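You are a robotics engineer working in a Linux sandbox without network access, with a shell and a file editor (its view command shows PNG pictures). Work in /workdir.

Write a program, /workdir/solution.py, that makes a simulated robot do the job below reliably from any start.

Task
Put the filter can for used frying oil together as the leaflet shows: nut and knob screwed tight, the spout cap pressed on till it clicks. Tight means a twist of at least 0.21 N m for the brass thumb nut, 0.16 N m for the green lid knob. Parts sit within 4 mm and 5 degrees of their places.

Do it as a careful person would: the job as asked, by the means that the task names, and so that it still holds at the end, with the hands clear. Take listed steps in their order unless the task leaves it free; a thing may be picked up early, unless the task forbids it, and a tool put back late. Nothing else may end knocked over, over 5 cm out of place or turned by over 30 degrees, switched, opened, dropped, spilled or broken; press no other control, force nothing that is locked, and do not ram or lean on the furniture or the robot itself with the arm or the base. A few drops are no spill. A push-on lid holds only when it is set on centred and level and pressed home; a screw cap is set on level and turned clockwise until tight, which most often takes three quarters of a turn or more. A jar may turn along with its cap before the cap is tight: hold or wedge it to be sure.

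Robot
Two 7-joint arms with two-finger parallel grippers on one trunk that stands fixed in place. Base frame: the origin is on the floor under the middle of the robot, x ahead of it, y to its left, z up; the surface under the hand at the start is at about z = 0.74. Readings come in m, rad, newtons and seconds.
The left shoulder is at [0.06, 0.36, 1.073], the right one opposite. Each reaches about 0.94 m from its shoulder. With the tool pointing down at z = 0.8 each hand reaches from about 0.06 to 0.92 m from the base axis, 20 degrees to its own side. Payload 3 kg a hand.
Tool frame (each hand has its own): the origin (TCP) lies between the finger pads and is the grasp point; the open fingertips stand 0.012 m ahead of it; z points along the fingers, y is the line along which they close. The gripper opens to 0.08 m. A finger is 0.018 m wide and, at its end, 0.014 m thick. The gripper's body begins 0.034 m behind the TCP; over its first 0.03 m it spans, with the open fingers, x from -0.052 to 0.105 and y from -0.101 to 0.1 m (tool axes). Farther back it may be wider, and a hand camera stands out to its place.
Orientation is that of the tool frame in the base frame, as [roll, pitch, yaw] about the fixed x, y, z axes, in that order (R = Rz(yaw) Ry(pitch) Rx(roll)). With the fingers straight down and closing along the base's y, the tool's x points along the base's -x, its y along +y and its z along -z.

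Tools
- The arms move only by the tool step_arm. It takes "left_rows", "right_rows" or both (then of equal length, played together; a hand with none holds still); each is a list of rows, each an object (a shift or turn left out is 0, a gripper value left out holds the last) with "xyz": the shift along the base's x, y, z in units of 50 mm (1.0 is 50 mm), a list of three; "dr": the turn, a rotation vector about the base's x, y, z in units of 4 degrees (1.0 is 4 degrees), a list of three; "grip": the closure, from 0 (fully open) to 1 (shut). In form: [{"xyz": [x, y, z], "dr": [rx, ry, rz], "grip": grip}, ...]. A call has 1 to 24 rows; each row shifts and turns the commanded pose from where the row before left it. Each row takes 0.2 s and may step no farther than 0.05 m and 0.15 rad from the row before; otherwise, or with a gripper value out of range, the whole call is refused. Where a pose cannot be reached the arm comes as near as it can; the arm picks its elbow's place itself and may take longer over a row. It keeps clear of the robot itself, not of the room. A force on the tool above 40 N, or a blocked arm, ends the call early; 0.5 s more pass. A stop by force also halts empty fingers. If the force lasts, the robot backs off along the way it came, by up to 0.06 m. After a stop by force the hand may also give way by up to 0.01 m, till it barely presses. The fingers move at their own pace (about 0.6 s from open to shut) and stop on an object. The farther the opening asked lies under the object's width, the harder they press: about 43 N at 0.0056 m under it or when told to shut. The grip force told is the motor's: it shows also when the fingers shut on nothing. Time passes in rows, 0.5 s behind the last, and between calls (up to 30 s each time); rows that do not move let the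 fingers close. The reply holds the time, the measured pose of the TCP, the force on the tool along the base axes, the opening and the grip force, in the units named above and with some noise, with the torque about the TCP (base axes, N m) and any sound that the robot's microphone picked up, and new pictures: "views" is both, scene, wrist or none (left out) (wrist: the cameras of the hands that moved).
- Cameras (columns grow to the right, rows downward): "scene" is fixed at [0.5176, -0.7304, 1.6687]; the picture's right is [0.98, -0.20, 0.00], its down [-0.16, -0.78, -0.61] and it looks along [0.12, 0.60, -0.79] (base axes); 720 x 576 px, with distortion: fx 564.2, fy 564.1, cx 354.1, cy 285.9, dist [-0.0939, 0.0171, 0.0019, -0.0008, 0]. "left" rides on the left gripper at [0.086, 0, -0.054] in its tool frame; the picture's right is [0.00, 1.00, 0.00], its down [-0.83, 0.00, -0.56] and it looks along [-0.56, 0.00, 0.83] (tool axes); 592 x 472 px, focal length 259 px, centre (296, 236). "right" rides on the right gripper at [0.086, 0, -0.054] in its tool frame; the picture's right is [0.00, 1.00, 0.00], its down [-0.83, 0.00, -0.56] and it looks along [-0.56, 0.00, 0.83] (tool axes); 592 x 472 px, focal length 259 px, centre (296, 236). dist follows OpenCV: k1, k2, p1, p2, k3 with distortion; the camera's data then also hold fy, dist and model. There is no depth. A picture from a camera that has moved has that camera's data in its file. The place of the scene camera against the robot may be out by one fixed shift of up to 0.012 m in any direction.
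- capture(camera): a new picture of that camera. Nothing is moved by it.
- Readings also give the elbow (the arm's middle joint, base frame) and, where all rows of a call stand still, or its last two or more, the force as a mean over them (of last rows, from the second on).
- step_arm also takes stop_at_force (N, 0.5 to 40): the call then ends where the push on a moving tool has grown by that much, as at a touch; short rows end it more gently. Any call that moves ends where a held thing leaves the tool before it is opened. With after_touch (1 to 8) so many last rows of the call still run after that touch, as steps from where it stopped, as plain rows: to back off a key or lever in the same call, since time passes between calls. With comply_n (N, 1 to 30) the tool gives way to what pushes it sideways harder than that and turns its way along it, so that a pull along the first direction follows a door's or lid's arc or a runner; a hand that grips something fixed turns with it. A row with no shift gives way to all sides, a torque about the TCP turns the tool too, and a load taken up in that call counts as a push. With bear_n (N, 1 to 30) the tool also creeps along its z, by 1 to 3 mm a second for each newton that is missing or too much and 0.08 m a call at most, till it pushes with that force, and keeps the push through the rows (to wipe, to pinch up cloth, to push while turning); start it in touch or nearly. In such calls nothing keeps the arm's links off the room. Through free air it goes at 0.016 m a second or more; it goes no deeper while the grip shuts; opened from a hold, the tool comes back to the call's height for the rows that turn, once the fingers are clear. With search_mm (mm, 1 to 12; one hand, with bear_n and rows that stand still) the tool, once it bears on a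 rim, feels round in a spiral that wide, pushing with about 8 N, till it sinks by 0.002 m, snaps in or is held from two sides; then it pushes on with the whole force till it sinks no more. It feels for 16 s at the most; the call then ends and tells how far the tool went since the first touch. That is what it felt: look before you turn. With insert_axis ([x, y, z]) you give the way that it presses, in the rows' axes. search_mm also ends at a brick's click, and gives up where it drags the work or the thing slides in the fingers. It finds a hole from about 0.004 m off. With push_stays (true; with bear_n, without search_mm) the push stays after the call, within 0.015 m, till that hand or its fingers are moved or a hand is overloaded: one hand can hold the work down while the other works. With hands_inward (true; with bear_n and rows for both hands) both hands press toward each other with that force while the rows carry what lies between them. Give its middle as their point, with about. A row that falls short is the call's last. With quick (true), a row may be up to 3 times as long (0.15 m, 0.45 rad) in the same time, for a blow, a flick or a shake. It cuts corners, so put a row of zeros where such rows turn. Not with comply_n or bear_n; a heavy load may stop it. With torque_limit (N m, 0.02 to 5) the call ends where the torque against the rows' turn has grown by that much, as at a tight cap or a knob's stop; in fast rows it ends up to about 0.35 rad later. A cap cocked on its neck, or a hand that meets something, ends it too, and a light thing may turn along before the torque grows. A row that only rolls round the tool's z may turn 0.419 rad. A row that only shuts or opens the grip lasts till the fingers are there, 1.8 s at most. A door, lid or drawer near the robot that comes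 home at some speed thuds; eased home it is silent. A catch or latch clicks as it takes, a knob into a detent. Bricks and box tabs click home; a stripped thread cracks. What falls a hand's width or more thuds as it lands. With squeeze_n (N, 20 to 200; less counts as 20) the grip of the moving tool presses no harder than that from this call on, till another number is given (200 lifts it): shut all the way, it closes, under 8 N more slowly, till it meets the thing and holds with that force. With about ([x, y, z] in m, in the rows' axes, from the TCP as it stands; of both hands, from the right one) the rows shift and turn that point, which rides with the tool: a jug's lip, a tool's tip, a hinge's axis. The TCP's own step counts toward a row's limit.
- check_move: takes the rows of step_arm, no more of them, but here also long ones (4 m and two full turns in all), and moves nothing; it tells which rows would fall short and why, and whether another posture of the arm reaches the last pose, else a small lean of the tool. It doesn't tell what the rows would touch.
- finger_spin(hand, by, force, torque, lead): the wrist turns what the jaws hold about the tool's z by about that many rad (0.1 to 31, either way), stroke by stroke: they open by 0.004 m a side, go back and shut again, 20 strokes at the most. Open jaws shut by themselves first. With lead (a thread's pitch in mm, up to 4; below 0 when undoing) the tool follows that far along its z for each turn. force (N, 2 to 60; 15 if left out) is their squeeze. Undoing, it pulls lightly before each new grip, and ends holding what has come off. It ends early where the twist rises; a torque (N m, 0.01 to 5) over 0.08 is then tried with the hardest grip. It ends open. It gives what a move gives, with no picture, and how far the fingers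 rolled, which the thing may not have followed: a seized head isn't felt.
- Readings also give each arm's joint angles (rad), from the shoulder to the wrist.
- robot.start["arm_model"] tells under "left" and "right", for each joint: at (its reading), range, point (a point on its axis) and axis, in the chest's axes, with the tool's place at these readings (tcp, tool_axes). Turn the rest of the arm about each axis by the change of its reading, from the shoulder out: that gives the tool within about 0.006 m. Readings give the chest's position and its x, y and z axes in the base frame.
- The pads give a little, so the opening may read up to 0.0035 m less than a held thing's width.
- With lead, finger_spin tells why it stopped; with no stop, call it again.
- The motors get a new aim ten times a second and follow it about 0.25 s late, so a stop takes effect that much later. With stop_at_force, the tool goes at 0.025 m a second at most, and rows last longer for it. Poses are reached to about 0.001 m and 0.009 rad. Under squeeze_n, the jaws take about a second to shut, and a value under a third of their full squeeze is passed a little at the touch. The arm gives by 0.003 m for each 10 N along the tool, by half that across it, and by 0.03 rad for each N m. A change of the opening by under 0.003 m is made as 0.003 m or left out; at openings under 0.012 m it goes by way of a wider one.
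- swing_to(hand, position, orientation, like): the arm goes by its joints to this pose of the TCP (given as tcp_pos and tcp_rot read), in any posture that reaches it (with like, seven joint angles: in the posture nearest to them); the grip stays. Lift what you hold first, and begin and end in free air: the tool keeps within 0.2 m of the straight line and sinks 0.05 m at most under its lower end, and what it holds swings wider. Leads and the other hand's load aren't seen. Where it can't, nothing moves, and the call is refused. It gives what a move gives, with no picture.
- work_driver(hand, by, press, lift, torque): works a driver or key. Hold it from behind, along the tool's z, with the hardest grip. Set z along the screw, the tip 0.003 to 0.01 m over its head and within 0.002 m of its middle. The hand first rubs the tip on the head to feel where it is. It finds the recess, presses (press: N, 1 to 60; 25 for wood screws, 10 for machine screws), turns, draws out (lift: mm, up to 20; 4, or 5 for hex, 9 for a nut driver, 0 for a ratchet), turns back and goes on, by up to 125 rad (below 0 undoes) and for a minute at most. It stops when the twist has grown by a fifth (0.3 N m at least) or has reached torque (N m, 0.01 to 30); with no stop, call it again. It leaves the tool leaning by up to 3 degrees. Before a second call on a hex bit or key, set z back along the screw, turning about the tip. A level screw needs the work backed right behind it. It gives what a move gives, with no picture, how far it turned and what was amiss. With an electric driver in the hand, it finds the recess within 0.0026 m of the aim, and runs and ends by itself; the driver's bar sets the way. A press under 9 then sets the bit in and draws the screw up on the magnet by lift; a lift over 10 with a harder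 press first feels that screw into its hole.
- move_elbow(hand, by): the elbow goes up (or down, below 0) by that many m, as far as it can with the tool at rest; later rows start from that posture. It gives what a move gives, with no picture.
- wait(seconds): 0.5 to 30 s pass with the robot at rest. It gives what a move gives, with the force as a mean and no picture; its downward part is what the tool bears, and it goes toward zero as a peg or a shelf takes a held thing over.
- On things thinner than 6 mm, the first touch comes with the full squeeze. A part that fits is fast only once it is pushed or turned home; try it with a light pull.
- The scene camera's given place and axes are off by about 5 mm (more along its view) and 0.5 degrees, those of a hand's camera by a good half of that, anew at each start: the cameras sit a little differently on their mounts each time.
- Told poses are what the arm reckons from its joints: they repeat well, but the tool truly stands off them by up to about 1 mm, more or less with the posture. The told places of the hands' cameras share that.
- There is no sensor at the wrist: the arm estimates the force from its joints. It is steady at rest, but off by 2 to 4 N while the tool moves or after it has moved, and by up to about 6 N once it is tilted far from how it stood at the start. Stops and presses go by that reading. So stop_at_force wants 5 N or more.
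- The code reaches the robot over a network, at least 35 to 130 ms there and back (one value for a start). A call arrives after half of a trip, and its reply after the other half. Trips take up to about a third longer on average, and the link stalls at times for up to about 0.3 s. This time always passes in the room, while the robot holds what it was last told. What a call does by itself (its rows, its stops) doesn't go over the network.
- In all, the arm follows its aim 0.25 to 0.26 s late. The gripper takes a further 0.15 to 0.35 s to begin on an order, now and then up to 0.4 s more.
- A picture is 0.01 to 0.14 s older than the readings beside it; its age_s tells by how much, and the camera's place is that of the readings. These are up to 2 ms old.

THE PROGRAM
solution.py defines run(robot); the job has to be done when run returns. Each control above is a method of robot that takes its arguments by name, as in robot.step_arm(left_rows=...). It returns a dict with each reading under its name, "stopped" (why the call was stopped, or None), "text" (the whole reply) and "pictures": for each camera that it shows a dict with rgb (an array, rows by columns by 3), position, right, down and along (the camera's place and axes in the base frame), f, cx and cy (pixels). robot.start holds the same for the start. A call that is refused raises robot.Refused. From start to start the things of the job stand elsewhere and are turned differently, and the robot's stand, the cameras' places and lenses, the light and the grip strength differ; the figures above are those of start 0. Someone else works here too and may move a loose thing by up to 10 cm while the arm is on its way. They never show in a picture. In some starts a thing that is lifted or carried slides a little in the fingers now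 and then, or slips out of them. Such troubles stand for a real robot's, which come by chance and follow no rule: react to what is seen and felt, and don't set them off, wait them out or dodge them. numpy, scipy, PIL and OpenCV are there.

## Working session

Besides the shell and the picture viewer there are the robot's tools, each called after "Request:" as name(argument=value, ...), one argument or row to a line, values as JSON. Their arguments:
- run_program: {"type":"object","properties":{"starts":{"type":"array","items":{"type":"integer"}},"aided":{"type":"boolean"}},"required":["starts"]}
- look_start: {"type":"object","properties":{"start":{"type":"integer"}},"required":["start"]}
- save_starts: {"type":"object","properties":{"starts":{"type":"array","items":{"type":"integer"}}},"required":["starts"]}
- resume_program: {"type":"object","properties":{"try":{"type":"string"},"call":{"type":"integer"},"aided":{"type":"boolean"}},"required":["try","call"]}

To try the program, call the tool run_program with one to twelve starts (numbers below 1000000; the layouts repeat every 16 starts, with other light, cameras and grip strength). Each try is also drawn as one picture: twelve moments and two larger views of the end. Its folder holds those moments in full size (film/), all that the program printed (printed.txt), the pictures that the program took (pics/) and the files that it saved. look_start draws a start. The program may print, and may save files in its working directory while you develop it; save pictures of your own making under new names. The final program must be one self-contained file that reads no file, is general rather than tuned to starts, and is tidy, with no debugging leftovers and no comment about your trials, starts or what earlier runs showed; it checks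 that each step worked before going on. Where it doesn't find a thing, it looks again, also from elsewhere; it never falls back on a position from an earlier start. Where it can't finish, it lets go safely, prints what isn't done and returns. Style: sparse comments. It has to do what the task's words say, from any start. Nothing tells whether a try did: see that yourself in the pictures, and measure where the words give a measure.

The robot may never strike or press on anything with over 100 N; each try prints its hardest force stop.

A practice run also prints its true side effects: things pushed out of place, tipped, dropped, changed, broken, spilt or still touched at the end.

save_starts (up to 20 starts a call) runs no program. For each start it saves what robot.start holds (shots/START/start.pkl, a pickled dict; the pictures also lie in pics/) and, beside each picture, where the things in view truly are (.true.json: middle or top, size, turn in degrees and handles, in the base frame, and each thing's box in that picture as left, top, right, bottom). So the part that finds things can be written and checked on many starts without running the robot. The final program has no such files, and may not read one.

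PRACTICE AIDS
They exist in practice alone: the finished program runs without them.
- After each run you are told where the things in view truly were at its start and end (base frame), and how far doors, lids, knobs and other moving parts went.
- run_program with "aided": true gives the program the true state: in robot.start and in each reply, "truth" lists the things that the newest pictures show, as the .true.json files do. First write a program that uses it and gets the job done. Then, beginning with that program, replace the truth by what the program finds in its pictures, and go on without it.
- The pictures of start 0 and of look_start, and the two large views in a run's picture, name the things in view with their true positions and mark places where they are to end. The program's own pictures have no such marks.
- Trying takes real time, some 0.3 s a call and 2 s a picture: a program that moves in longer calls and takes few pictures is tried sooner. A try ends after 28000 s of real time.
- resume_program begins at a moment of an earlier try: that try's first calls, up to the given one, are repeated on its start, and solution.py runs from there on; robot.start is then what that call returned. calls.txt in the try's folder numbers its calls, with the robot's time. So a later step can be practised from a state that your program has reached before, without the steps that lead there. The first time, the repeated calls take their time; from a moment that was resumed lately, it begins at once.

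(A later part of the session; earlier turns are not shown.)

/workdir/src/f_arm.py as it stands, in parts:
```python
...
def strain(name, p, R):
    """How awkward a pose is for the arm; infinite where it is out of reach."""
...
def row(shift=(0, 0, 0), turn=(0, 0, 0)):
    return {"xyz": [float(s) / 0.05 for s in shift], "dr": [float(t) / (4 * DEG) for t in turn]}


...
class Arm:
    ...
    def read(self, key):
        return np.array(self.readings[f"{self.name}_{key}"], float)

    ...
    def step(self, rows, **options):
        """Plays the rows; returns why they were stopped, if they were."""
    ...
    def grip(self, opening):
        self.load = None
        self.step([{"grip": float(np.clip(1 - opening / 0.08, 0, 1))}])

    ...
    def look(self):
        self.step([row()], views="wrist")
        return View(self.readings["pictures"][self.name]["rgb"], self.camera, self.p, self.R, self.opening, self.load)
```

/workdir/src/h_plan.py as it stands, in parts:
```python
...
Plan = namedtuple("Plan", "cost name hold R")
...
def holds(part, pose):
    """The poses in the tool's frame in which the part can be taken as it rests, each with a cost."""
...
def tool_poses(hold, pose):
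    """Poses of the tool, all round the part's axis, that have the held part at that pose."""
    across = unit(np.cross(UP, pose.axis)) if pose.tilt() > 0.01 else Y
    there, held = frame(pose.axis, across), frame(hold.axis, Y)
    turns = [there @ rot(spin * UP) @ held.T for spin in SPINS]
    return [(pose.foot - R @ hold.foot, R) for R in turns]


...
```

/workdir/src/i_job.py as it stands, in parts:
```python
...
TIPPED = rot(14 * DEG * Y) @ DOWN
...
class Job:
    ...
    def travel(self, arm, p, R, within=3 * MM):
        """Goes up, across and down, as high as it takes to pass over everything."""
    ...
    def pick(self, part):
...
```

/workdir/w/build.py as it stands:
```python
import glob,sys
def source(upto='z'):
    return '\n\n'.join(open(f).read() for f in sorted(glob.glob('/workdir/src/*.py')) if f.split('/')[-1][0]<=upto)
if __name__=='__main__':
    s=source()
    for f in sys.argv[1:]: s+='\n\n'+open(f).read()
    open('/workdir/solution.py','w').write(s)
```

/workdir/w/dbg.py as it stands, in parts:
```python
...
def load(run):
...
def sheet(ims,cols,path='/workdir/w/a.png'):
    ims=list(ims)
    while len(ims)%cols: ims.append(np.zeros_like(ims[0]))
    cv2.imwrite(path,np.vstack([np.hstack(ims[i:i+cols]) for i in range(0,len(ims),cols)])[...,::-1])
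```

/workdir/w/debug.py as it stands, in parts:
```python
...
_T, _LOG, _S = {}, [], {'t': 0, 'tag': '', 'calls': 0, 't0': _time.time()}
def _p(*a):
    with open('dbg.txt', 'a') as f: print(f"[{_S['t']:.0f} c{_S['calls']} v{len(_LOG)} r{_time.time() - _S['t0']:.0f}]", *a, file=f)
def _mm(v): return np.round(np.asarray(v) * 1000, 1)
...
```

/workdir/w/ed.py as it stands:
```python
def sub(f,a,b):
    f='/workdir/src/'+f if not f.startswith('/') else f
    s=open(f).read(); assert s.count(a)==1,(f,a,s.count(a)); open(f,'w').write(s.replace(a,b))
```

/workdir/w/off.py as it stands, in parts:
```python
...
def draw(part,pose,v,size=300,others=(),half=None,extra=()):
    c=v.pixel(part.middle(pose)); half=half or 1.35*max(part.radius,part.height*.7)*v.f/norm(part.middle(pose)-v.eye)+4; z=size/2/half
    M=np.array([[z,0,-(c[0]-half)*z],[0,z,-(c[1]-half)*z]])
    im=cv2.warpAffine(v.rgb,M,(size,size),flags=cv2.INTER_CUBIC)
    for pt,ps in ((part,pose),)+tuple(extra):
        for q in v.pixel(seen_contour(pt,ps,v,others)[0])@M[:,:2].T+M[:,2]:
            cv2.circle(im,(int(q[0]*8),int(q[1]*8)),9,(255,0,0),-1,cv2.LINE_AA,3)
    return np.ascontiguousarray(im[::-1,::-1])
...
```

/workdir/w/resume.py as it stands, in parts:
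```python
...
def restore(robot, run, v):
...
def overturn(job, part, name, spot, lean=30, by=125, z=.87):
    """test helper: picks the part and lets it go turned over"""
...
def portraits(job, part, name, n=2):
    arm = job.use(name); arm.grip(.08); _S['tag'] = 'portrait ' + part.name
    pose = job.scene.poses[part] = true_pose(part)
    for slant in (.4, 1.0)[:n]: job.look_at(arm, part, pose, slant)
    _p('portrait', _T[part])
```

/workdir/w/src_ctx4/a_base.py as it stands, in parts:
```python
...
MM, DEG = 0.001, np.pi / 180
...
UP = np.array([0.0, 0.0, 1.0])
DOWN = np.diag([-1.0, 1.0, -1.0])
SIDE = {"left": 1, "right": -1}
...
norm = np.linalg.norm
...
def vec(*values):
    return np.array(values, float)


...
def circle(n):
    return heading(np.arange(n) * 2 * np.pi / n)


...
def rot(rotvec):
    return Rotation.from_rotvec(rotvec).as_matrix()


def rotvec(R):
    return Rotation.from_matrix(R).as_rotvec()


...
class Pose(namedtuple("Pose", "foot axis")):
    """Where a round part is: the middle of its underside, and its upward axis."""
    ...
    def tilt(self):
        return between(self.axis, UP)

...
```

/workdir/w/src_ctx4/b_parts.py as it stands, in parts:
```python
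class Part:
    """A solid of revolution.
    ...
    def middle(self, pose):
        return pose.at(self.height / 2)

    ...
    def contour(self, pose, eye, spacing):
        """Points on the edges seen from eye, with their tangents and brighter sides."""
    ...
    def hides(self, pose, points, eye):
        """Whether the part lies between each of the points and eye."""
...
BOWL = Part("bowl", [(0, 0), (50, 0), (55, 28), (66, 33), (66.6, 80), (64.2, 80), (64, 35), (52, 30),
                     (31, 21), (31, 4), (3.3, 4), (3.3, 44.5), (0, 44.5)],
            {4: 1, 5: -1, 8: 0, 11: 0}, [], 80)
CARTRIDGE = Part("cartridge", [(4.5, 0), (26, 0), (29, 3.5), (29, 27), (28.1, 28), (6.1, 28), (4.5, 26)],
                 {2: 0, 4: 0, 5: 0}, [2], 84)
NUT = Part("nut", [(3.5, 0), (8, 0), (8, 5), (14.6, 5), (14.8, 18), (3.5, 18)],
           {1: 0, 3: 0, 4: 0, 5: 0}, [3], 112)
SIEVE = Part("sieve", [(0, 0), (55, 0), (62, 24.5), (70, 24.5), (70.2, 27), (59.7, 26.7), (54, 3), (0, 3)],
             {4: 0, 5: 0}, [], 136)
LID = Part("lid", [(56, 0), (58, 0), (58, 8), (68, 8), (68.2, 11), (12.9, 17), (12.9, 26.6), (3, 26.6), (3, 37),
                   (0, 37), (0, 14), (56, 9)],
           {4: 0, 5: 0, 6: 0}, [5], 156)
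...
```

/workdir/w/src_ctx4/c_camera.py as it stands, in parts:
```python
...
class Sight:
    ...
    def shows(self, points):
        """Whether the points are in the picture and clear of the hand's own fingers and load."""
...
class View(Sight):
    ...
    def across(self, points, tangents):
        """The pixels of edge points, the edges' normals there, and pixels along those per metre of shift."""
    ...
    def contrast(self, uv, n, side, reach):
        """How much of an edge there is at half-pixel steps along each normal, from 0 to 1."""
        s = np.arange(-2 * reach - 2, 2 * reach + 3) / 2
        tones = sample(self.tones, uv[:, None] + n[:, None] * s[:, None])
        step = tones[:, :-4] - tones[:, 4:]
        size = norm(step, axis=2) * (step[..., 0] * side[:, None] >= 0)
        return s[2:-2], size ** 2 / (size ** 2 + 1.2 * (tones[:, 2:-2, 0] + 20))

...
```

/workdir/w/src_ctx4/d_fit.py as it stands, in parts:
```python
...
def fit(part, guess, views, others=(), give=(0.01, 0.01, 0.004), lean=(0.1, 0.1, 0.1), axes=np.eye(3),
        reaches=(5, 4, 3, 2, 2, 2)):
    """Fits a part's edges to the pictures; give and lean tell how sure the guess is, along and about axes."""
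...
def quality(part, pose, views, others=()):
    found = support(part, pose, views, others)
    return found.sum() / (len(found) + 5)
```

View /workdir/runs/027_start4/film.png

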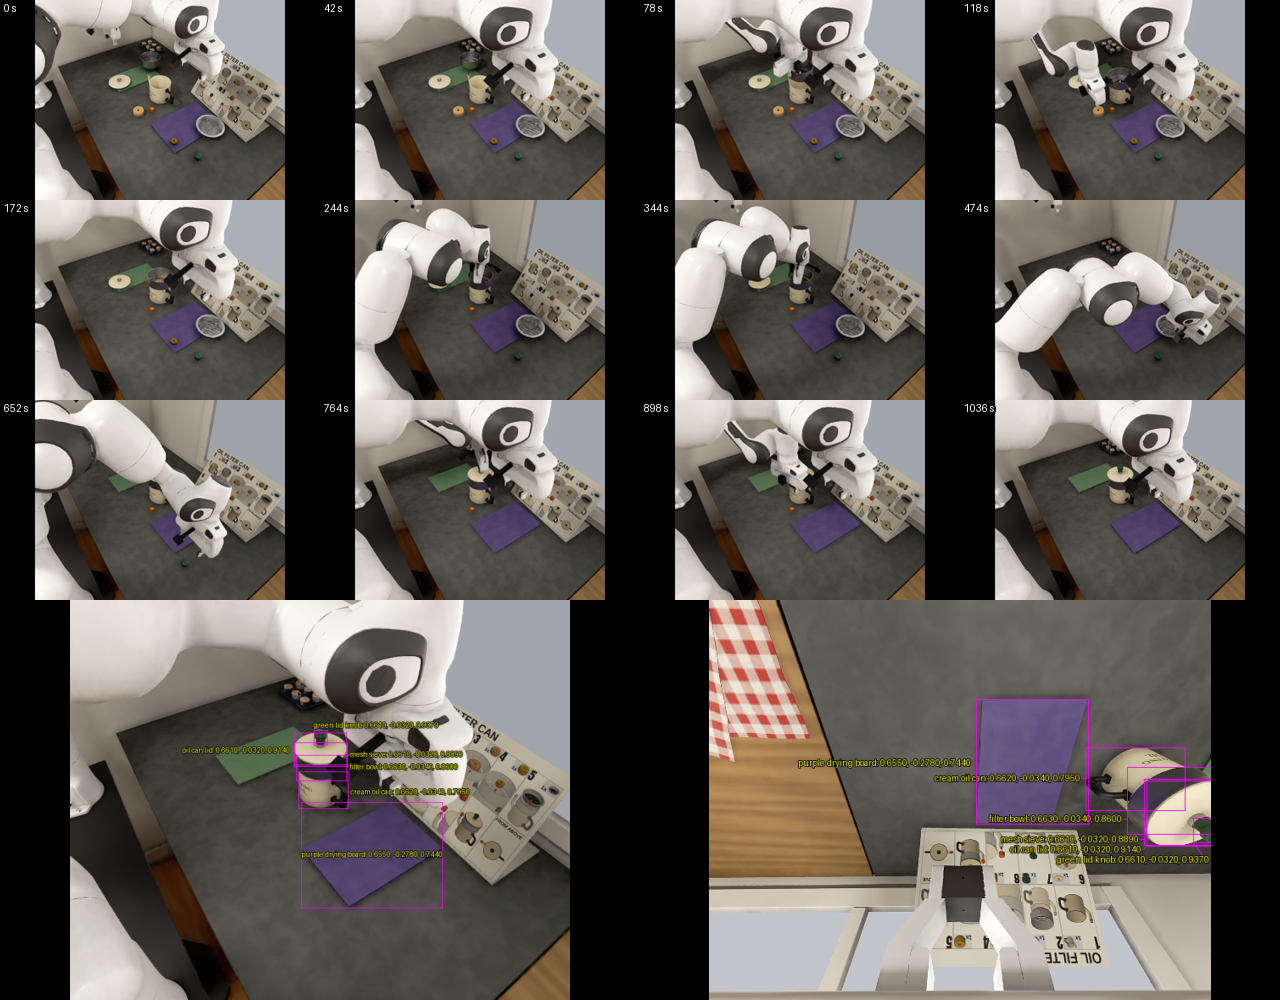

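```bash
cd /workdir; cat > w/x.py <<'E'
@resumed
def run(robot):
    job=restore(robot,'027_start4',6)
    for part,name,spot,z in ((LID,'left',(.58,.2),.84),(SIEVE,'right',(.68,-.3),.855),(CARTRIDGE,'right',(.55,-.2),.84)):
        try:
            overturn(job,part,name,spot,lean=30 if part is not SIEVE else 0,by=130 if part is not SIEVE else 112,z=z); portraits(job,part,name)
        except Trouble as e: print(e)
E
python w/build.py w/debug.py w/resume.py w/x.py; sed -n 18,24p runs/027_start4/calls.txt | cut -c1-150
```

```text
18 28.4 s step_arm
19 29.6 s step_arm
20 30.3 s step_arm
21 41.7 s step_arm
22 42.9 s step_arm
23 46.7 s step_arm
24 47.4 s step_arm
```

Request:
resume_program(
  try="027_start4",
  call=20,
  aided=true,
)

```text
start 4: the program ran to its end; ended at 216 s after 93 calls; force stops 0; side effects: none; picture: runs/029_start4/film.png
truly, at the start (base frame, m): cream oil can middle [0.661, -0.034, 0.795], turned -87.0 degrees; filter bowl middle [0.773, 0.249, 0.788], turned 44.0 degrees; filter cartridge middle [0.494, -0.078, 0.754], turned 89.0 degrees; mesh sieve middle [0.73, -0.366, 0.761], turned 3.0 degrees; oil can lid middle [0.52, 0.208, 0.766], turned 164.0 degrees; brass thumb nut middle [0.535, -0.333, 0.757], turned 90.0 degrees; green lid knob middle [0.577, -0.451, 0.755], turned 129.0 degrees; spout cap middle [0.564, -0.1, 0.749], turned -159.0 degrees; green drying board middle [0.626, 0.215, 0.744], turned -89.0 degrees; purple drying board middle [0.655, -0.278, 0.744], turned -90.0 degrees; filter can leaflet middle [0.924, -0.316, 0.873], turned -92.0 degrees
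truly, at the end (base frame, m): cream oil can middle [0.661, -0.034, 0.795], turned -87.0 degrees; filter bowl middle [0.773, 0.249, 0.788], turned 44.0 degrees; filter cartridge middle [0.494, -0.078, 0.754], turned 89.0 degrees; mesh sieve middle [0.757, -0.313, 0.761], turned 31.0 degrees; oil can lid middle [0.591, 0.151, 0.765], turned 62.0 degrees; brass thumb nut middle [0.535, -0.333, 0.757], turned 90.0 degrees; green lid knob middle [0.577, -0.451, 0.755], turned 129.0 degrees; spout cap middle [0.564, -0.1, 0.749], turned -159.0 degrees; purple drying board middle [0.655, -0.278, 0.744], turned -90.0 degrees; green drying board middle [0.626, 0.215, 0.744], turned -89.0 degrees
something is in the right hand's way
```

```bash
cd /workdir; cut -c1-260 runs/029_start4/dbg.txt
```

```text
[0 c0 v0 r15] PICK LID
[44 c6 v2 r23]   loose err [ 0.7 -0.2  0.4] tilt 0.4/0 q [0.84, 0.83]
[52 c10 v3 r29]   loose err [ 0.3 -0.1  0.1] tilt 0.2/0 q [0.81, 0.82, 0.71]
[66 c23 v5 r40]   load hold [ 5.9  0.  12.8] -29.8 seen [ 5.9  0.  12.8] -29.8 true [ 5.1  0.3 11.4] tilt 0.5/0 q 0.64 op 25.1 F 35.6
[77 c26 v5 r47] turned [579.9 200.3 841. ] [ 1.  -0.   0.2]
[94 c32 v6 r56] landed {'name': 'oil can lid', 'centre': [0.591, 0.151, 0.765], 'size': [0.136, 0.136, 0.037], 'yaw': 62.0, 'tilt': 151, 'foot_top_z': [0.71, 0.82]}
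[112 c41 v10 r67] portrait {'name': 'oil can lid', 'centre': [0.591, 0.151, 0.765], 'size': [0.136, 0.136, 0.037], 'yaw': 62.0, 'tilt': 151, 'foot_top_z': [0.71, 0.82]}
[112 c41 v10 r67] PICK SIEVE
[127 c47 v12 r76]   loose err [0.3 0.3 1.2] tilt 0.2/0 q [0.9, 0.82]
[132 c49 v12 r78]   elbow right [ 280.3 -465.1 1290. ]
[137 c52 v13 r81]   loose err [0.4 0.3 0.8] tilt 0.3/0 q [0.86, 0.82, 0.75]
[151 c65 v15 r90]   load hold [  0.2 -57.   18.6] -0.0 seen [  0.2 -57.   18.6] -0.0 true [ -0.5 -56.4  19.1] tilt 0.1/0 q 0.73 op 4.7 F 35.9
[160 c68 v15 r99] turned [ 680.  -300.1  967.7] [ 1.   0.  -0.3]
[162 c69 v15 r100]   >> heard: thud
[177 c74 v16 r108] landed {'name': 'mesh sieve', 'centre': [0.757, -0.313, 0.761], 'size': [0.14, 0.14, 0.027], 'yaw': 31.0, 'tilt': 0, 'foot_top_z': [0.748, 0.775]}
[188 c79 v17 r114]   elbow right [ 341.1 -402.1 1234.8]
[197 c84 v20 r122] portrait {'name': 'mesh sieve', 'centre': [0.757, -0.313, 0.761], 'size': [0.14, 0.14, 0.027], 'yaw': 31.0, 'tilt': 0, 'foot_top_z': [0.748, 0.775]}
[197 c84 v20 r122] PICK CARTRIDGE
[209 c90 v22 r130]   loose err [-0.3  0.4  0. ] tilt 0.0/0 q [0.72, 0.78]
[216 c93 v22 r135] !! Lost something is in the right hand's way ['run', 'overturn', 'pick', 'travel'] op 4.7
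[216 c93 v22 r135] END bowl [112.1 281.7 -72. ] 0 | cartridge [-166.9  -45.3  -84. ] 0 | nut [-125.9 -300.3 -104. ] 0 | sieve [  96.1 -280.3 -128.5] 0 | lid [ -69.9  183.7 -149.5] 151 | knob [ -83.9 -418.3 -182. ] 0 | cap [ -91.4 -172.7  -96. ] 0 cpu 5 elbow y
```

View /workdir/runs/029_start4/film.png

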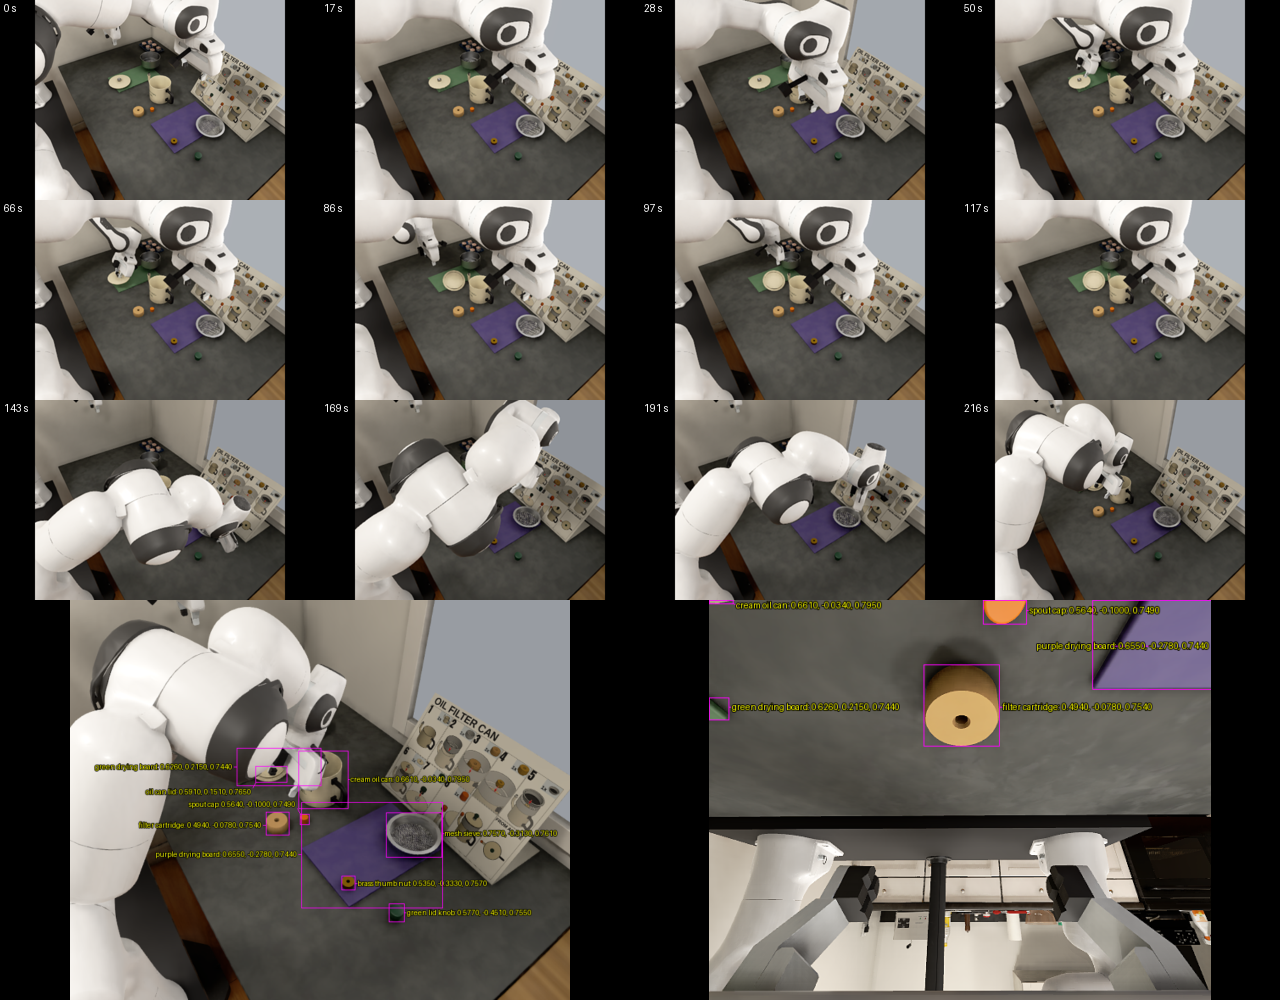

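```bash
cd /workdir/w; python -c "
from dbg import *
V,d=load('029_start4')
sheet([V[i].rgb for i in (5,6,7,8,9,15)],3)
for i,(t,n,tag,h) in enumerate(d['trace']):
    if 22<=i<=31: print(i,round(t,1),n,h['left'][:3],h['left'][6:9],h['left'][9:16])
    if 64<=i<=73: print(i,round(t,1),n,h['right'][:3],h['right'][6:9],h['right'][9:16],h['right'][16:19])
"
```

```text
Traceback (most recent call last):
  File "<string>", line 3, in <module>
    V,d=load('029_start4')
        ~~~~^^^^^^^^^^^^^^
  File "/workdir/w/dbg.py", line 7, in load
    assert len(files)==len(d['log']),(len(files),len(d['log']))
           ^^^^^^^^^^^^^^^^^^^^^^^^^
AssertionError: (23, 22)
```

View /workdir/w/a.png

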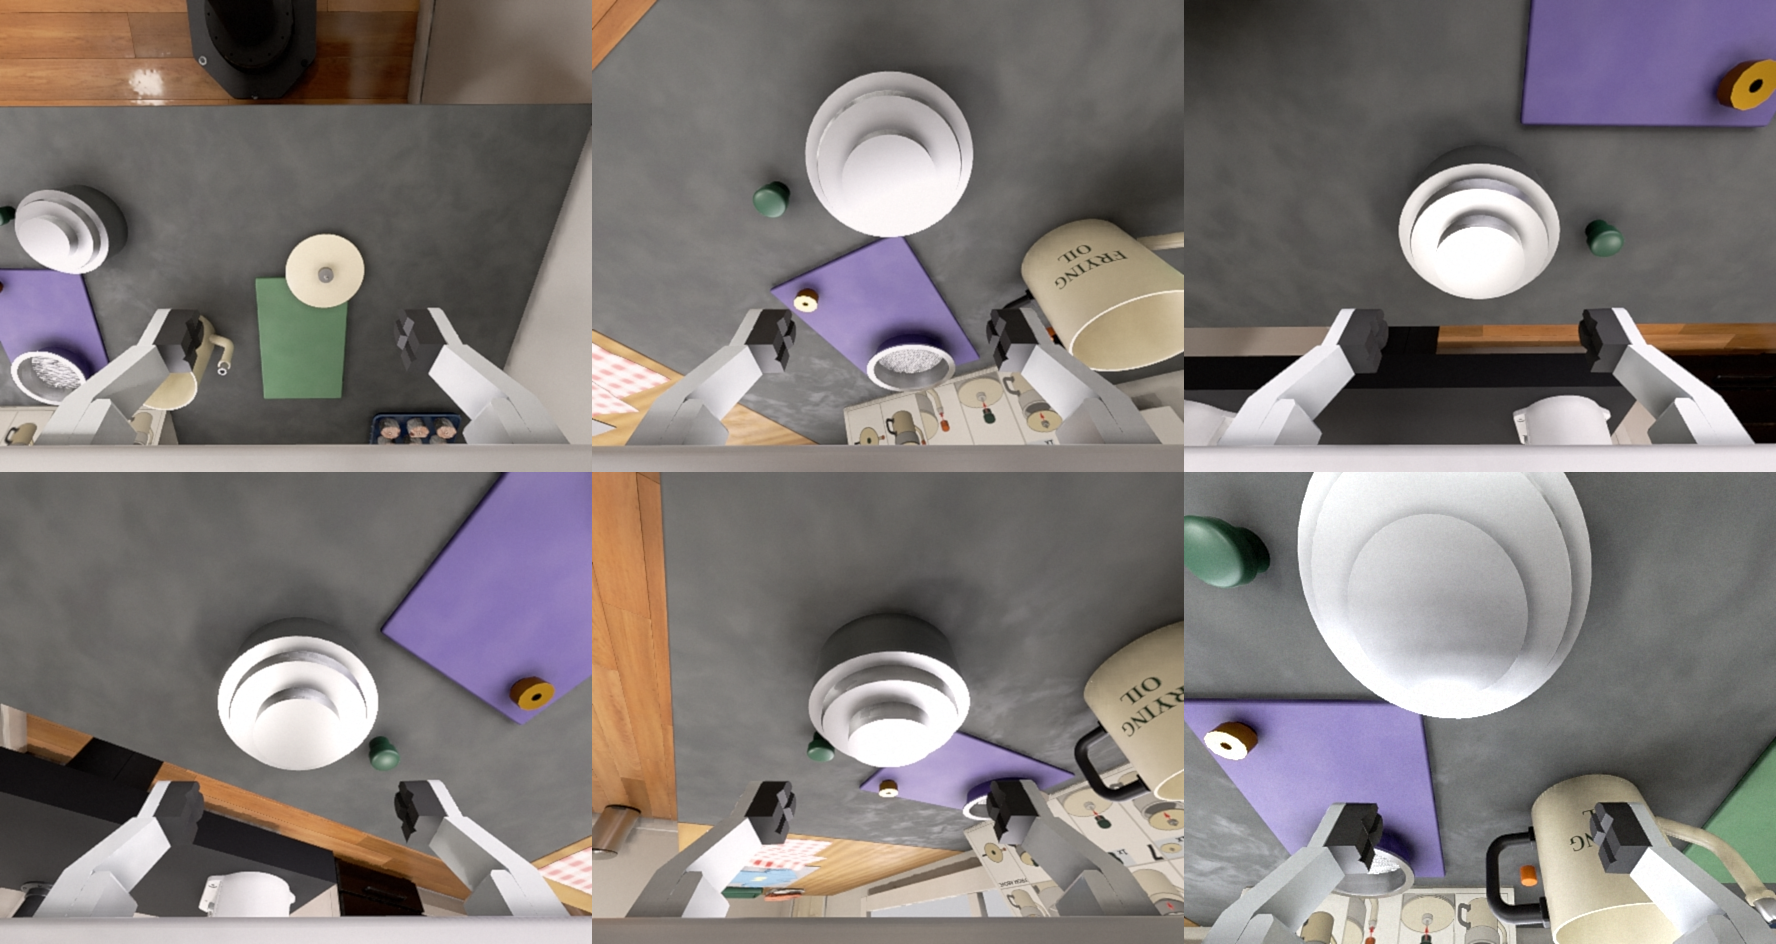

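```bash
cd /workdir/w; python - <<'E'
from ed import sub
sub('/workdir/w/dbg.py',"    assert len(files)==len(d['log']),(len(files),len(d['log']))\n","    if len(files)==len(d['log'])+1: files=files[1:]\n    assert len(files)>=len(d['log']),(len(files),len(d['log']))\n    files=files[:len(d['log'])]\n")
E
python -c "
from dbg import *
V,d=load('029_start4')
sheet([V[i].rgb for i in (5,6,7,8,9,15)],3)
for i,(t,n,tag,h) in enumerate(d['trace']):
    if 22<=i<=31: print(i,round(t,1),n,h['left'][:3],h['left'][6:9],h['left'][9:16])
    if 64<=i<=73: print(i,round(t,1),n,h['right'][:3],h['right'][6:9],h['right'][9:16],h['right'][16:19])
"; ls ../runs/029_start4/pics | head -4
```

```text
22 66.4 step_arm [0.52 0.21 0.81] [0.29 0.34 1.3 ] [-0.02  0.53  0.3   2.04 -0.01  1.1  -2.86]
23 69.8 step_arm [0.58 0.2  0.97] [0.26 0.34 1.33] [-0.05  0.42  0.34  1.75  0.02  1.5  -2.84]
24 75.2 step_arm [0.58 0.2  0.97] [0.2  0.32 1.36] [ 0.12  0.22  0.32  2.65 -2.73  1.52 -0.18]
25 76.8 step_arm [0.58 0.2  0.84] [0.3  0.28 1.27] [ 0.28  0.66  0.16  2.5  -2.75  1.8  -0.09]
26 78.1 step_arm [0.58 0.2  0.84] [0.3  0.28 1.27] [ 0.28  0.66  0.16  2.5  -2.75  1.8  -0.09]
27 80.3 step_arm [0.48 0.2  0.94] [0.19 0.29 1.36] [ 0.33  0.23  0.29  2.86 -2.55  1.74 -0.09]
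28 85.6 step_arm [0.48 0.2  0.94] [0.12 0.34 1.39] [ 0.43 -0.07 -0.07  2.54 -0.01  0.66 -2.78]
29 91.0 step_arm [0.56 0.2  1.05] [0.16 0.33 1.38] [ 0.28  0.06  0.01  2.02  0.05  1.25 -0.35]
30 93.0 step_arm [0.58 0.2  1.05] [0.18 0.33 1.37] [ 0.29  0.14 -0.01  1.91  0.07  1.33  0.25]
31 93.7 step_arm [0.58 0.2  1.05] [0.18 0.33 1.37] [ 0.29  0.14 -0.01  1.91  0.07  1.33  0.25]
64 150.6 step_arm [ 0.72 -0.42  0.8 ] [ 0.31 -0.47  1.25] [-0.55  0.77  0.46  1.78 -0.16  0.64 -2.97] [ 0.1 -3.  -0.4]
65 154.5 step_arm [ 0.68 -0.3   0.97] [ 0.25 -0.4   1.34] [-0.43  0.39  0.57  1.89 -0.25  0.94 -2.88] [ 0.7 -1.  -1.4]
66 159.2 step_arm [ 0.68 -0.3   0.97] [ 0.21 -0.57  1.27] [-1.24  0.82  1.33  2.31 -2.86  0.79 -0.97] [-1.7 -4.4 -0.6]
67 160.0 step_arm [ 0.68 -0.3   0.97] [ 0.22 -0.57  1.27] [-1.24  0.84  1.33  2.31 -2.85  0.79 -0.99] [-2.2 -4.1  0.4]
68 161.6 step_arm [ 0.68 -0.3   0.97] [ 0.22 -0.57  1.27] [-1.24  0.84  1.33  2.31 -2.85  0.79 -0.99] [-2.6 -4.6  1.4]
69 163.7 step_arm [ 0.58 -0.3   1.06] [ 0.09 -0.57  1.32] [-1.79  0.75  1.87  2.6  -2.61  0.7  -1.07] [-3.3 -5.2  1.2]
70 169.1 step_arm [ 0.58 -0.3   1.06] [ 0.29 -0.48  1.28] [-0.79  0.78  1.23  1.48 -0.41  2.   -2.61] [ 0.6  0.  -0.6]
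71 174.4 step_arm [ 0.67 -0.3   1.06] [ 0.27 -0.4   1.32] [-0.47  0.48  0.7   1.5  -0.23  1.57 -0.23] [ 0.5 -1.1 -0.8]
72 176.2 step_arm [ 0.68 -0.3   1.05] [ 0.27 -0.4   1.32] [-0.4   0.47  0.61  1.53 -0.21  1.46  0.23] [ 0.4 -1.4  0.7]
73 176.9 step_arm [ 0.68 -0.3   1.05] [ 0.26 -0.4   1.33] [-0.4   0.47  0.61  1.53 -0.21  1.46  0.23] [ 0.3 -1.4  0.8]
026_right.json
026_right.png
031_left.json
031_left.png
```

View /workdir/w/a.png

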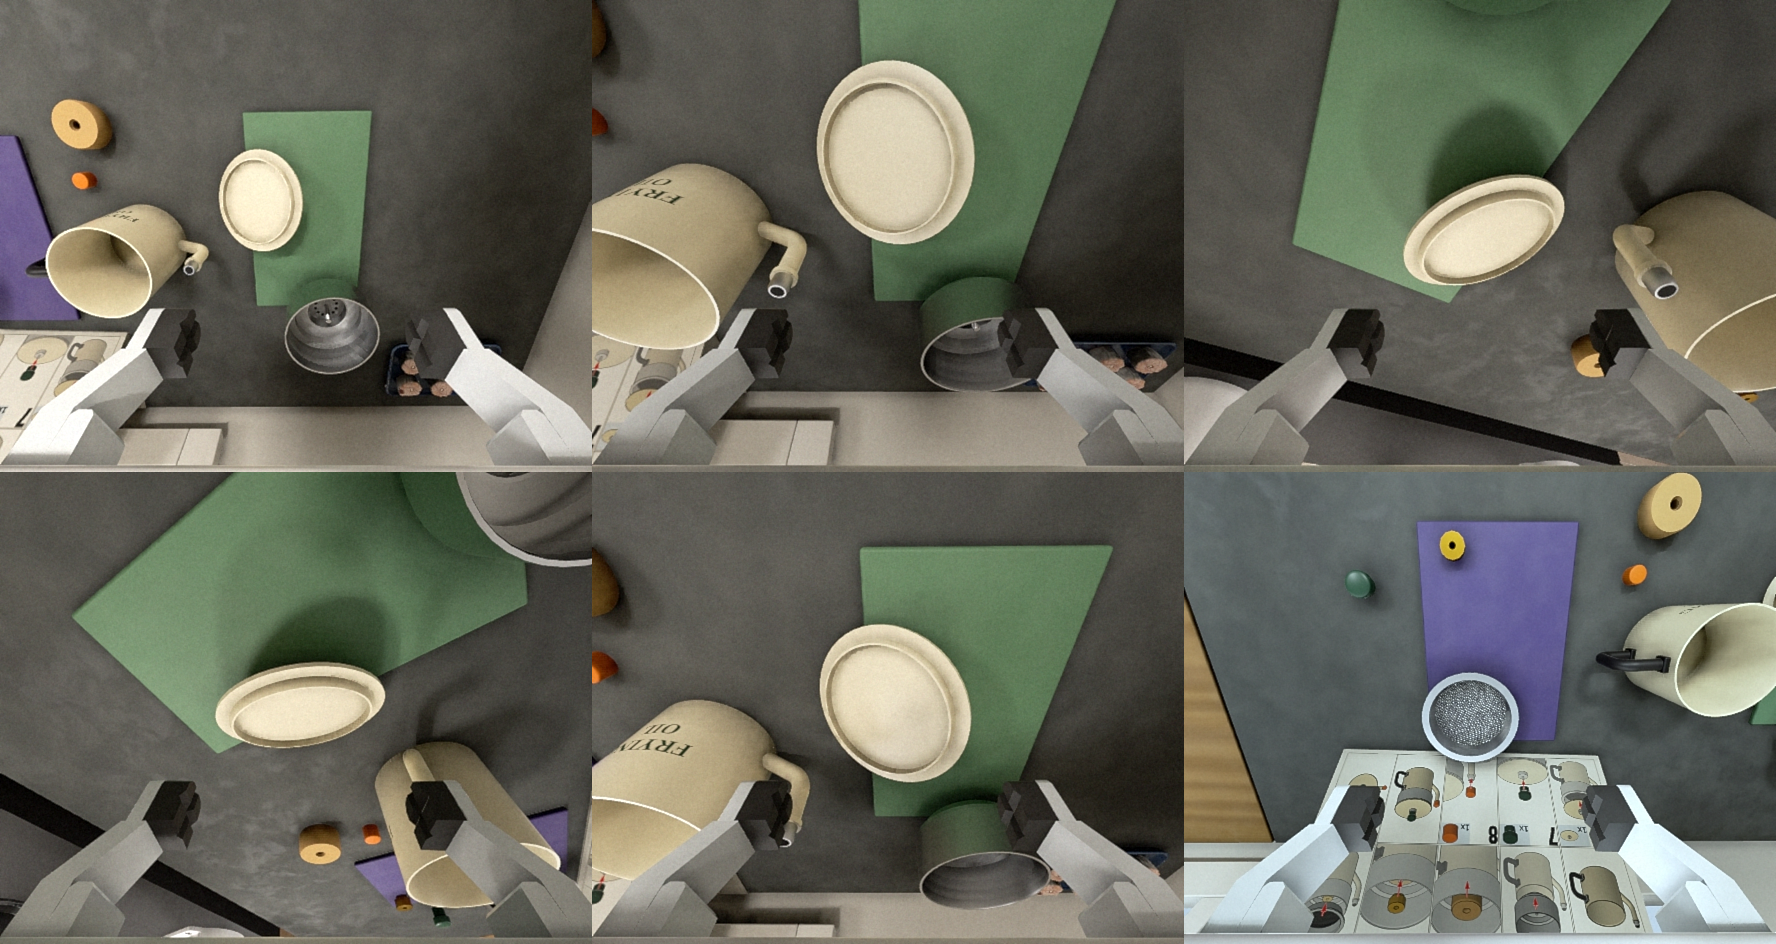

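```bash
cd /workdir/w; cat > t1.py <<'E'
from dbg import *
from scipy.optimize import minimize
V,d=load('028_start0'); vs=[V[i] for i in range(5)]
def ringscore(pose,r,h,vs):
    P=Part('x',[(0,h),(r,h),(r,h+.5),(0,h+.5)],{1:0},[],0)
    s=0;n=0
    for v in vs:
        pts,t,sd=P.contour(pose,v.eye,.004); k=v.shows(pts)
        if k.sum()<3: continue
        uv,nn,_=v.across(pts[k],t[k]); ss,c=v.contrast(uv,nn,sd[k],1); s+=c[:,len(ss)//2].sum(); n+=k.sum()
    return s/n
pose=Pose(vec(.51,-.202,.82),-UP)
f=lambda x:-ringscore(Pose(pose.foot+vec(x[0],x[1],0)*MM,-UP),x[2],x[3],vs)
r=min((minimize(f,[0,0,66,h],method='Nelder-Mead',options=dict(initial_simplex=np.r_[[np.zeros(4)],np.eye(4)*1.5]+[0,0,66,h])) for h in (28,31,34)),key=lambda r:r.fun); print(r.x,r.fun)
pose=Pose(pose.foot+vec(r.x[0],r.x[1],0)*MM,-UP)
rs,hs=np.arange(25,72,.5),np.arange(-5,45,1.)
M=np.array([[ringscore(pose,a,b,vs) for a in rs] for b in hs])
from scipy.ndimage import maximum_filter
for i,j in zip(*np.nonzero((M==maximum_filter(M,5))&(M>.25))): print('bowl',rs[j],hs[i],round(M[i,j],2))
V,d=load('029_start4'); vs=[V[i] for i in range(5,10)]
t=vs[0].e['truth']['oil can lid'.split()[-1]]
best=None
L=Part('x',[(0,8),(68,8),(68,10),(0,10)],{1:0},[],0)
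for w in circle(24):
    ax=np.sin(151*DEG)*w+np.cos(151*DEG)*UP; ps=Pose(np.array(t['centre'])-ax*.0185,ax)
    ps=fit(L,ps,vs,reaches=(8,6,4,3,2,2),lean=(.2,)*3,give=(.01,)*3); q=quality(L,ps,vs)
    if not best or q>best[0]: best=(q,ps)
q,pose=best; print(q,pose,pose.tilt()/DEG,LID.middle(pose)*1000)
rs,hs=np.arange(48,72,.5),np.arange(-5,16,.5)
M=np.array([[ringscore(pose,a,b,vs) for a in rs] for b in hs])
for i,j in zip(*np.nonzero((M==maximum_filter(M,3))&(M>.25))): print('lid',rs[j],hs[i],round(M[i,j],2))
ims=[draw(L,pose,v,500) for v in vs[1:4]]
V,d=load('027_start11')
for i in (68,69): ims.append(draw(NUT,Pose(np.array(V[i].e['truth']['nut']['centre'])+.009*UP,-UP),V[i],500))
sheet(ims,3)
E
python t1.py
```

```text
[-0.56  0.33 66.94 29.61] -0.9096585518973215
bowl 34.0 0.0 0.47
bowl 40.5 4.0 0.34
bowl 44.5 7.0 0.35
bowl 48.5 10.0 0.33
bowl 54.5 15.0 0.66
bowl 33.5 17.0 0.29
bowl 62.0 23.0 0.58
bowl 28.0 28.0 0.27
bowl 31.0 29.0 0.3
bowl 56.0 30.0 0.36
bowl 67.0 30.0 0.91
bowl 25.5 39.0 0.31
bowl 28.0 44.0 0.27
0.86495961280129 Pose(foot=array([0.59, 0.14, 0.78]), axis=array([ 0.13,  0.46, -0.88])) 151.08682716504728 [591.68 150.31 766.83]
lid 53.5 -5.0 0.34
lid 49.5 0.5 0.39
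lid 54.5 2.5 0.76
lid 55.5 3.0 0.75
lid 64.0 3.5 0.59
lid 58.5 6.5 0.52
lid 54.0 7.5 0.69
lid 58.5 8.0 0.53
lid 68.0 8.0 0.94
lid 55.5 9.5 0.66
lid 53.0 11.5 0.44
lid 60.0 14.5 0.44
lid 62.0 15.5 0.43
```

View /workdir/w/a.png

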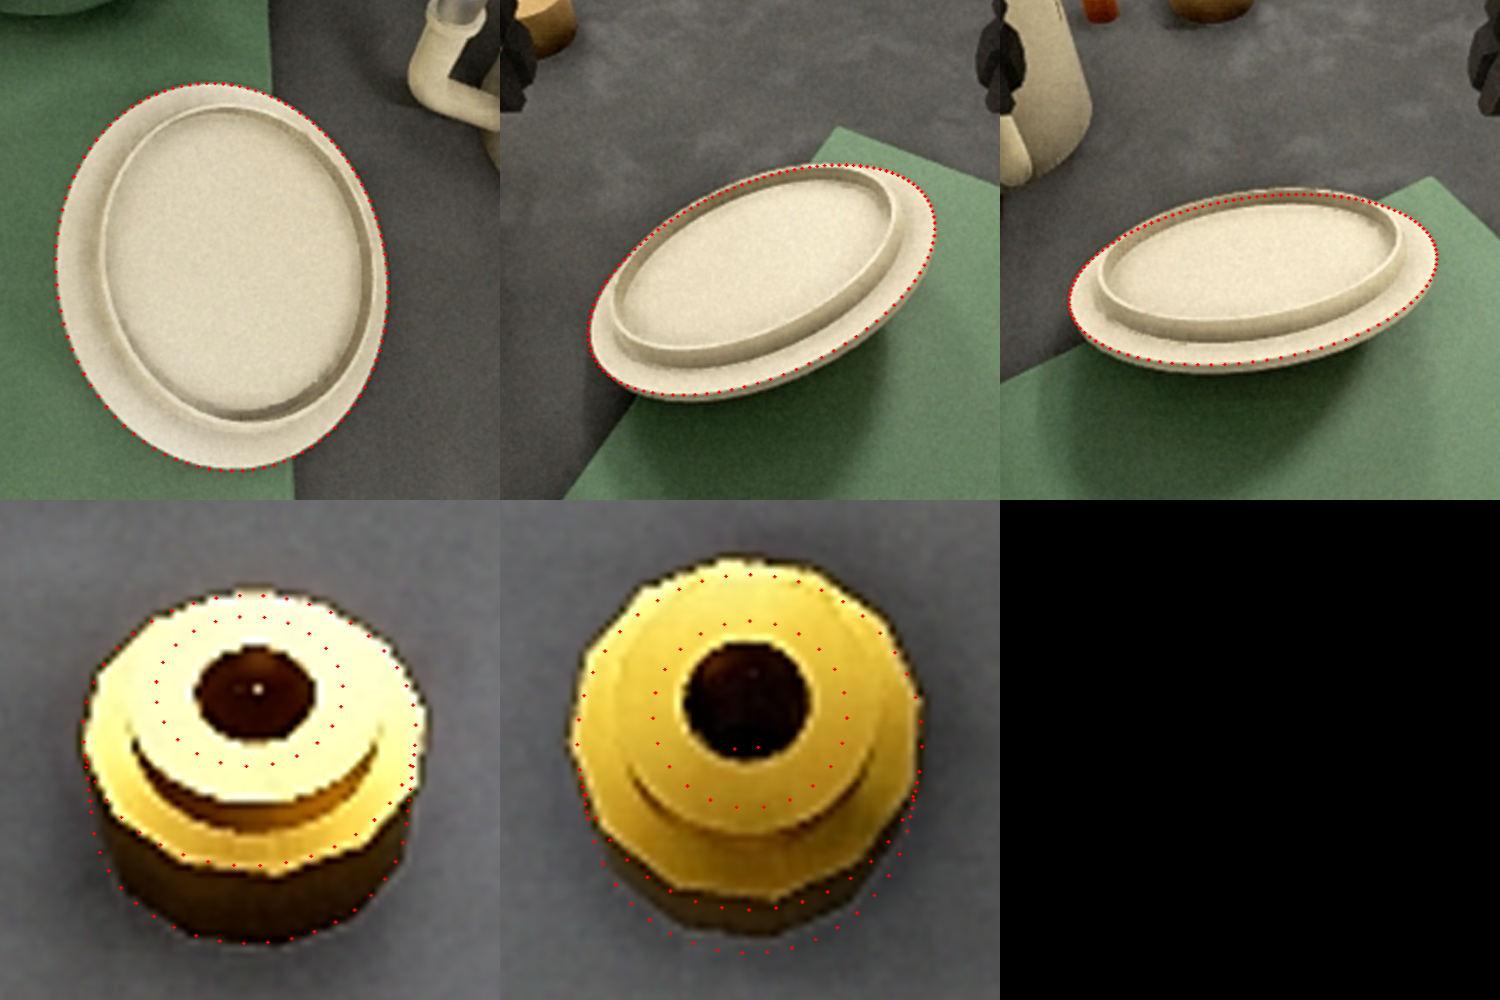

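```bash
cd /workdir/w; cat > t2.py <<'E'
exec(open('t1.py').read().split('pose=Pose(vec(.51')[0])
from scipy.ndimage import maximum_filter
V,d=load('027_start4')
vs=[V[i] for i in (6,7,8)]; pose=Pose(*V[8].e['poses']['bowl'])
rs,hs=np.arange(25,72,.5),np.arange(0,45,1.)
def ringscore(pose,r,h,vs):
    P=Part('x',[(0,h),(r,h),(r,h+.5),(0,h+.5)],{1:0},[],0); W=Part('w',[(64,30),(66,30),(66,80),(64,80)],{},[],0)
    s=0;n=1
    for v in vs:
        pts,t,sd=P.contour(pose,v.eye,.004); k=v.shows(pts)&~W.hides(pose,pts,v.eye)
        if k.sum()<3: continue
        uv,nn,_=v.across(pts[k],t[k]); ss,c=v.contrast(uv,nn,sd[k],1); s+=c[:,len(ss)//2].sum(); n+=k.sum()
    return s/(n+10)
vs+=[V[i] for i in range(6) if V[i].e['hand']=='left']
M=np.array([[ringscore(pose,a,b,vs) for a in rs] for b in hs])
for i,j in zip(*np.nonzero((M==maximum_filter(M,5))&(M>.25))): print('bowl',rs[j],hs[i],round(M[i,j],2))
ims=[draw(BOWL,pose,v,500) for v in vs[:3]]
for i,e in enumerate(d['log']):
    if e['tag']=='pick nut' and not e['load'] and len(ims)<6: ims.append(draw(NUT,Pose(np.array(e['truth']['nut']['centre'])-.009*UP,UP),V[i],500))
sheet(ims,3)
E
python t2.py
cat > x.py <<'E'
def overturn(job, part, name, spot, lean, to, z):
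    """test helper: picks the part and lets it go turned over, sideways"""
    sc = job.scene; s = SIDE[name]
    ways = [rot(-s * lean * DEG * X) @ rot(y * UP) @ DOWN for y in ((np.pi / 2, -np.pi / 2) if lean else (s * np.pi / 2,))]
    def plan(part):
        o = [(min(norm(rotvec(R @ R0.T)) for R0 in ways[(s < 0) * bool(lean):][:1]), hold, R) for c, hold in holds(part, sc.poses[part]) for p, R in tool_poses(hold, sc.poses[part]) if strain(name, p, R) < 9]
        c, hold, R = min(o, key=lambda o: o[0]); return Plan(c, name, hold, R)
    job.plan = plan; job.pick(part); del job.plan
    arm = job.arms[name]; R0 = arm.R
    job.travel(arm, vec(*spot, .97), R0)
    by = s * (lean + to) * DEG
    arm.step([row(turn=by / 24 * X)] * 24)
    arm.step([row((z - .97) / 5 * UP)] * 5)
    _p('turned', _mm(arm.p), arm.R[:, 2], arm.R[:, 0])
    arm.grip(.08); arm.step([row(vec(0, -.006 * s, .016))] * 8); arm.step([row(turn=-s * to * DEG / 24 * X)] * 24)
    job.travel(arm, vec(*spot, 1.05), TIPPED); arm.look(); _p('landed', _T[part])
@resumed
def run(robot):
    job=restore(robot,'027_start4',6)
    try: overturn(job,CARTRIDGE,'right',(.5,-.2),35,100,.85); portraits(job,CARTRIDGE,'right')
    except Trouble as e: print(e)
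    try: overturn(job,SIEVE,'right',(.62,-.3),0,125,.9); portraits(job,SIEVE,'right')
    except Trouble as e: print(e)
E
cd ..; python w/build.py w/debug.py w/resume.py w/x.py
```

```text
bowl 40.0 0.0 0.3
bowl 46.0 0.0 0.37
bowl 36.5 4.0 0.31
bowl 34.5 7.0 0.31
bowl 57.5 8.0 0.34
bowl 27.0 10.0 0.54
bowl 52.5 14.0 0.38
bowl 61.0 14.0 0.3
bowl 25.0 15.0 0.42
bowl 31.0 21.0 0.84
bowl 46.5 23.0 0.34
bowl 52.0 23.0 0.44
bowl 64.0 23.0 0.26
bowl 47.5 28.0 0.35
bowl 25.5 29.0 0.48
bowl 64.5 33.0 0.6
bowl 52.0 35.0 0.41
bowl 32.5 38.0 0.38
bowl 36.0 39.0 0.37
bowl 25.0 42.0 0.33
bowl 31.0 43.0 0.33
bowl 35.5 44.0 0.37
```

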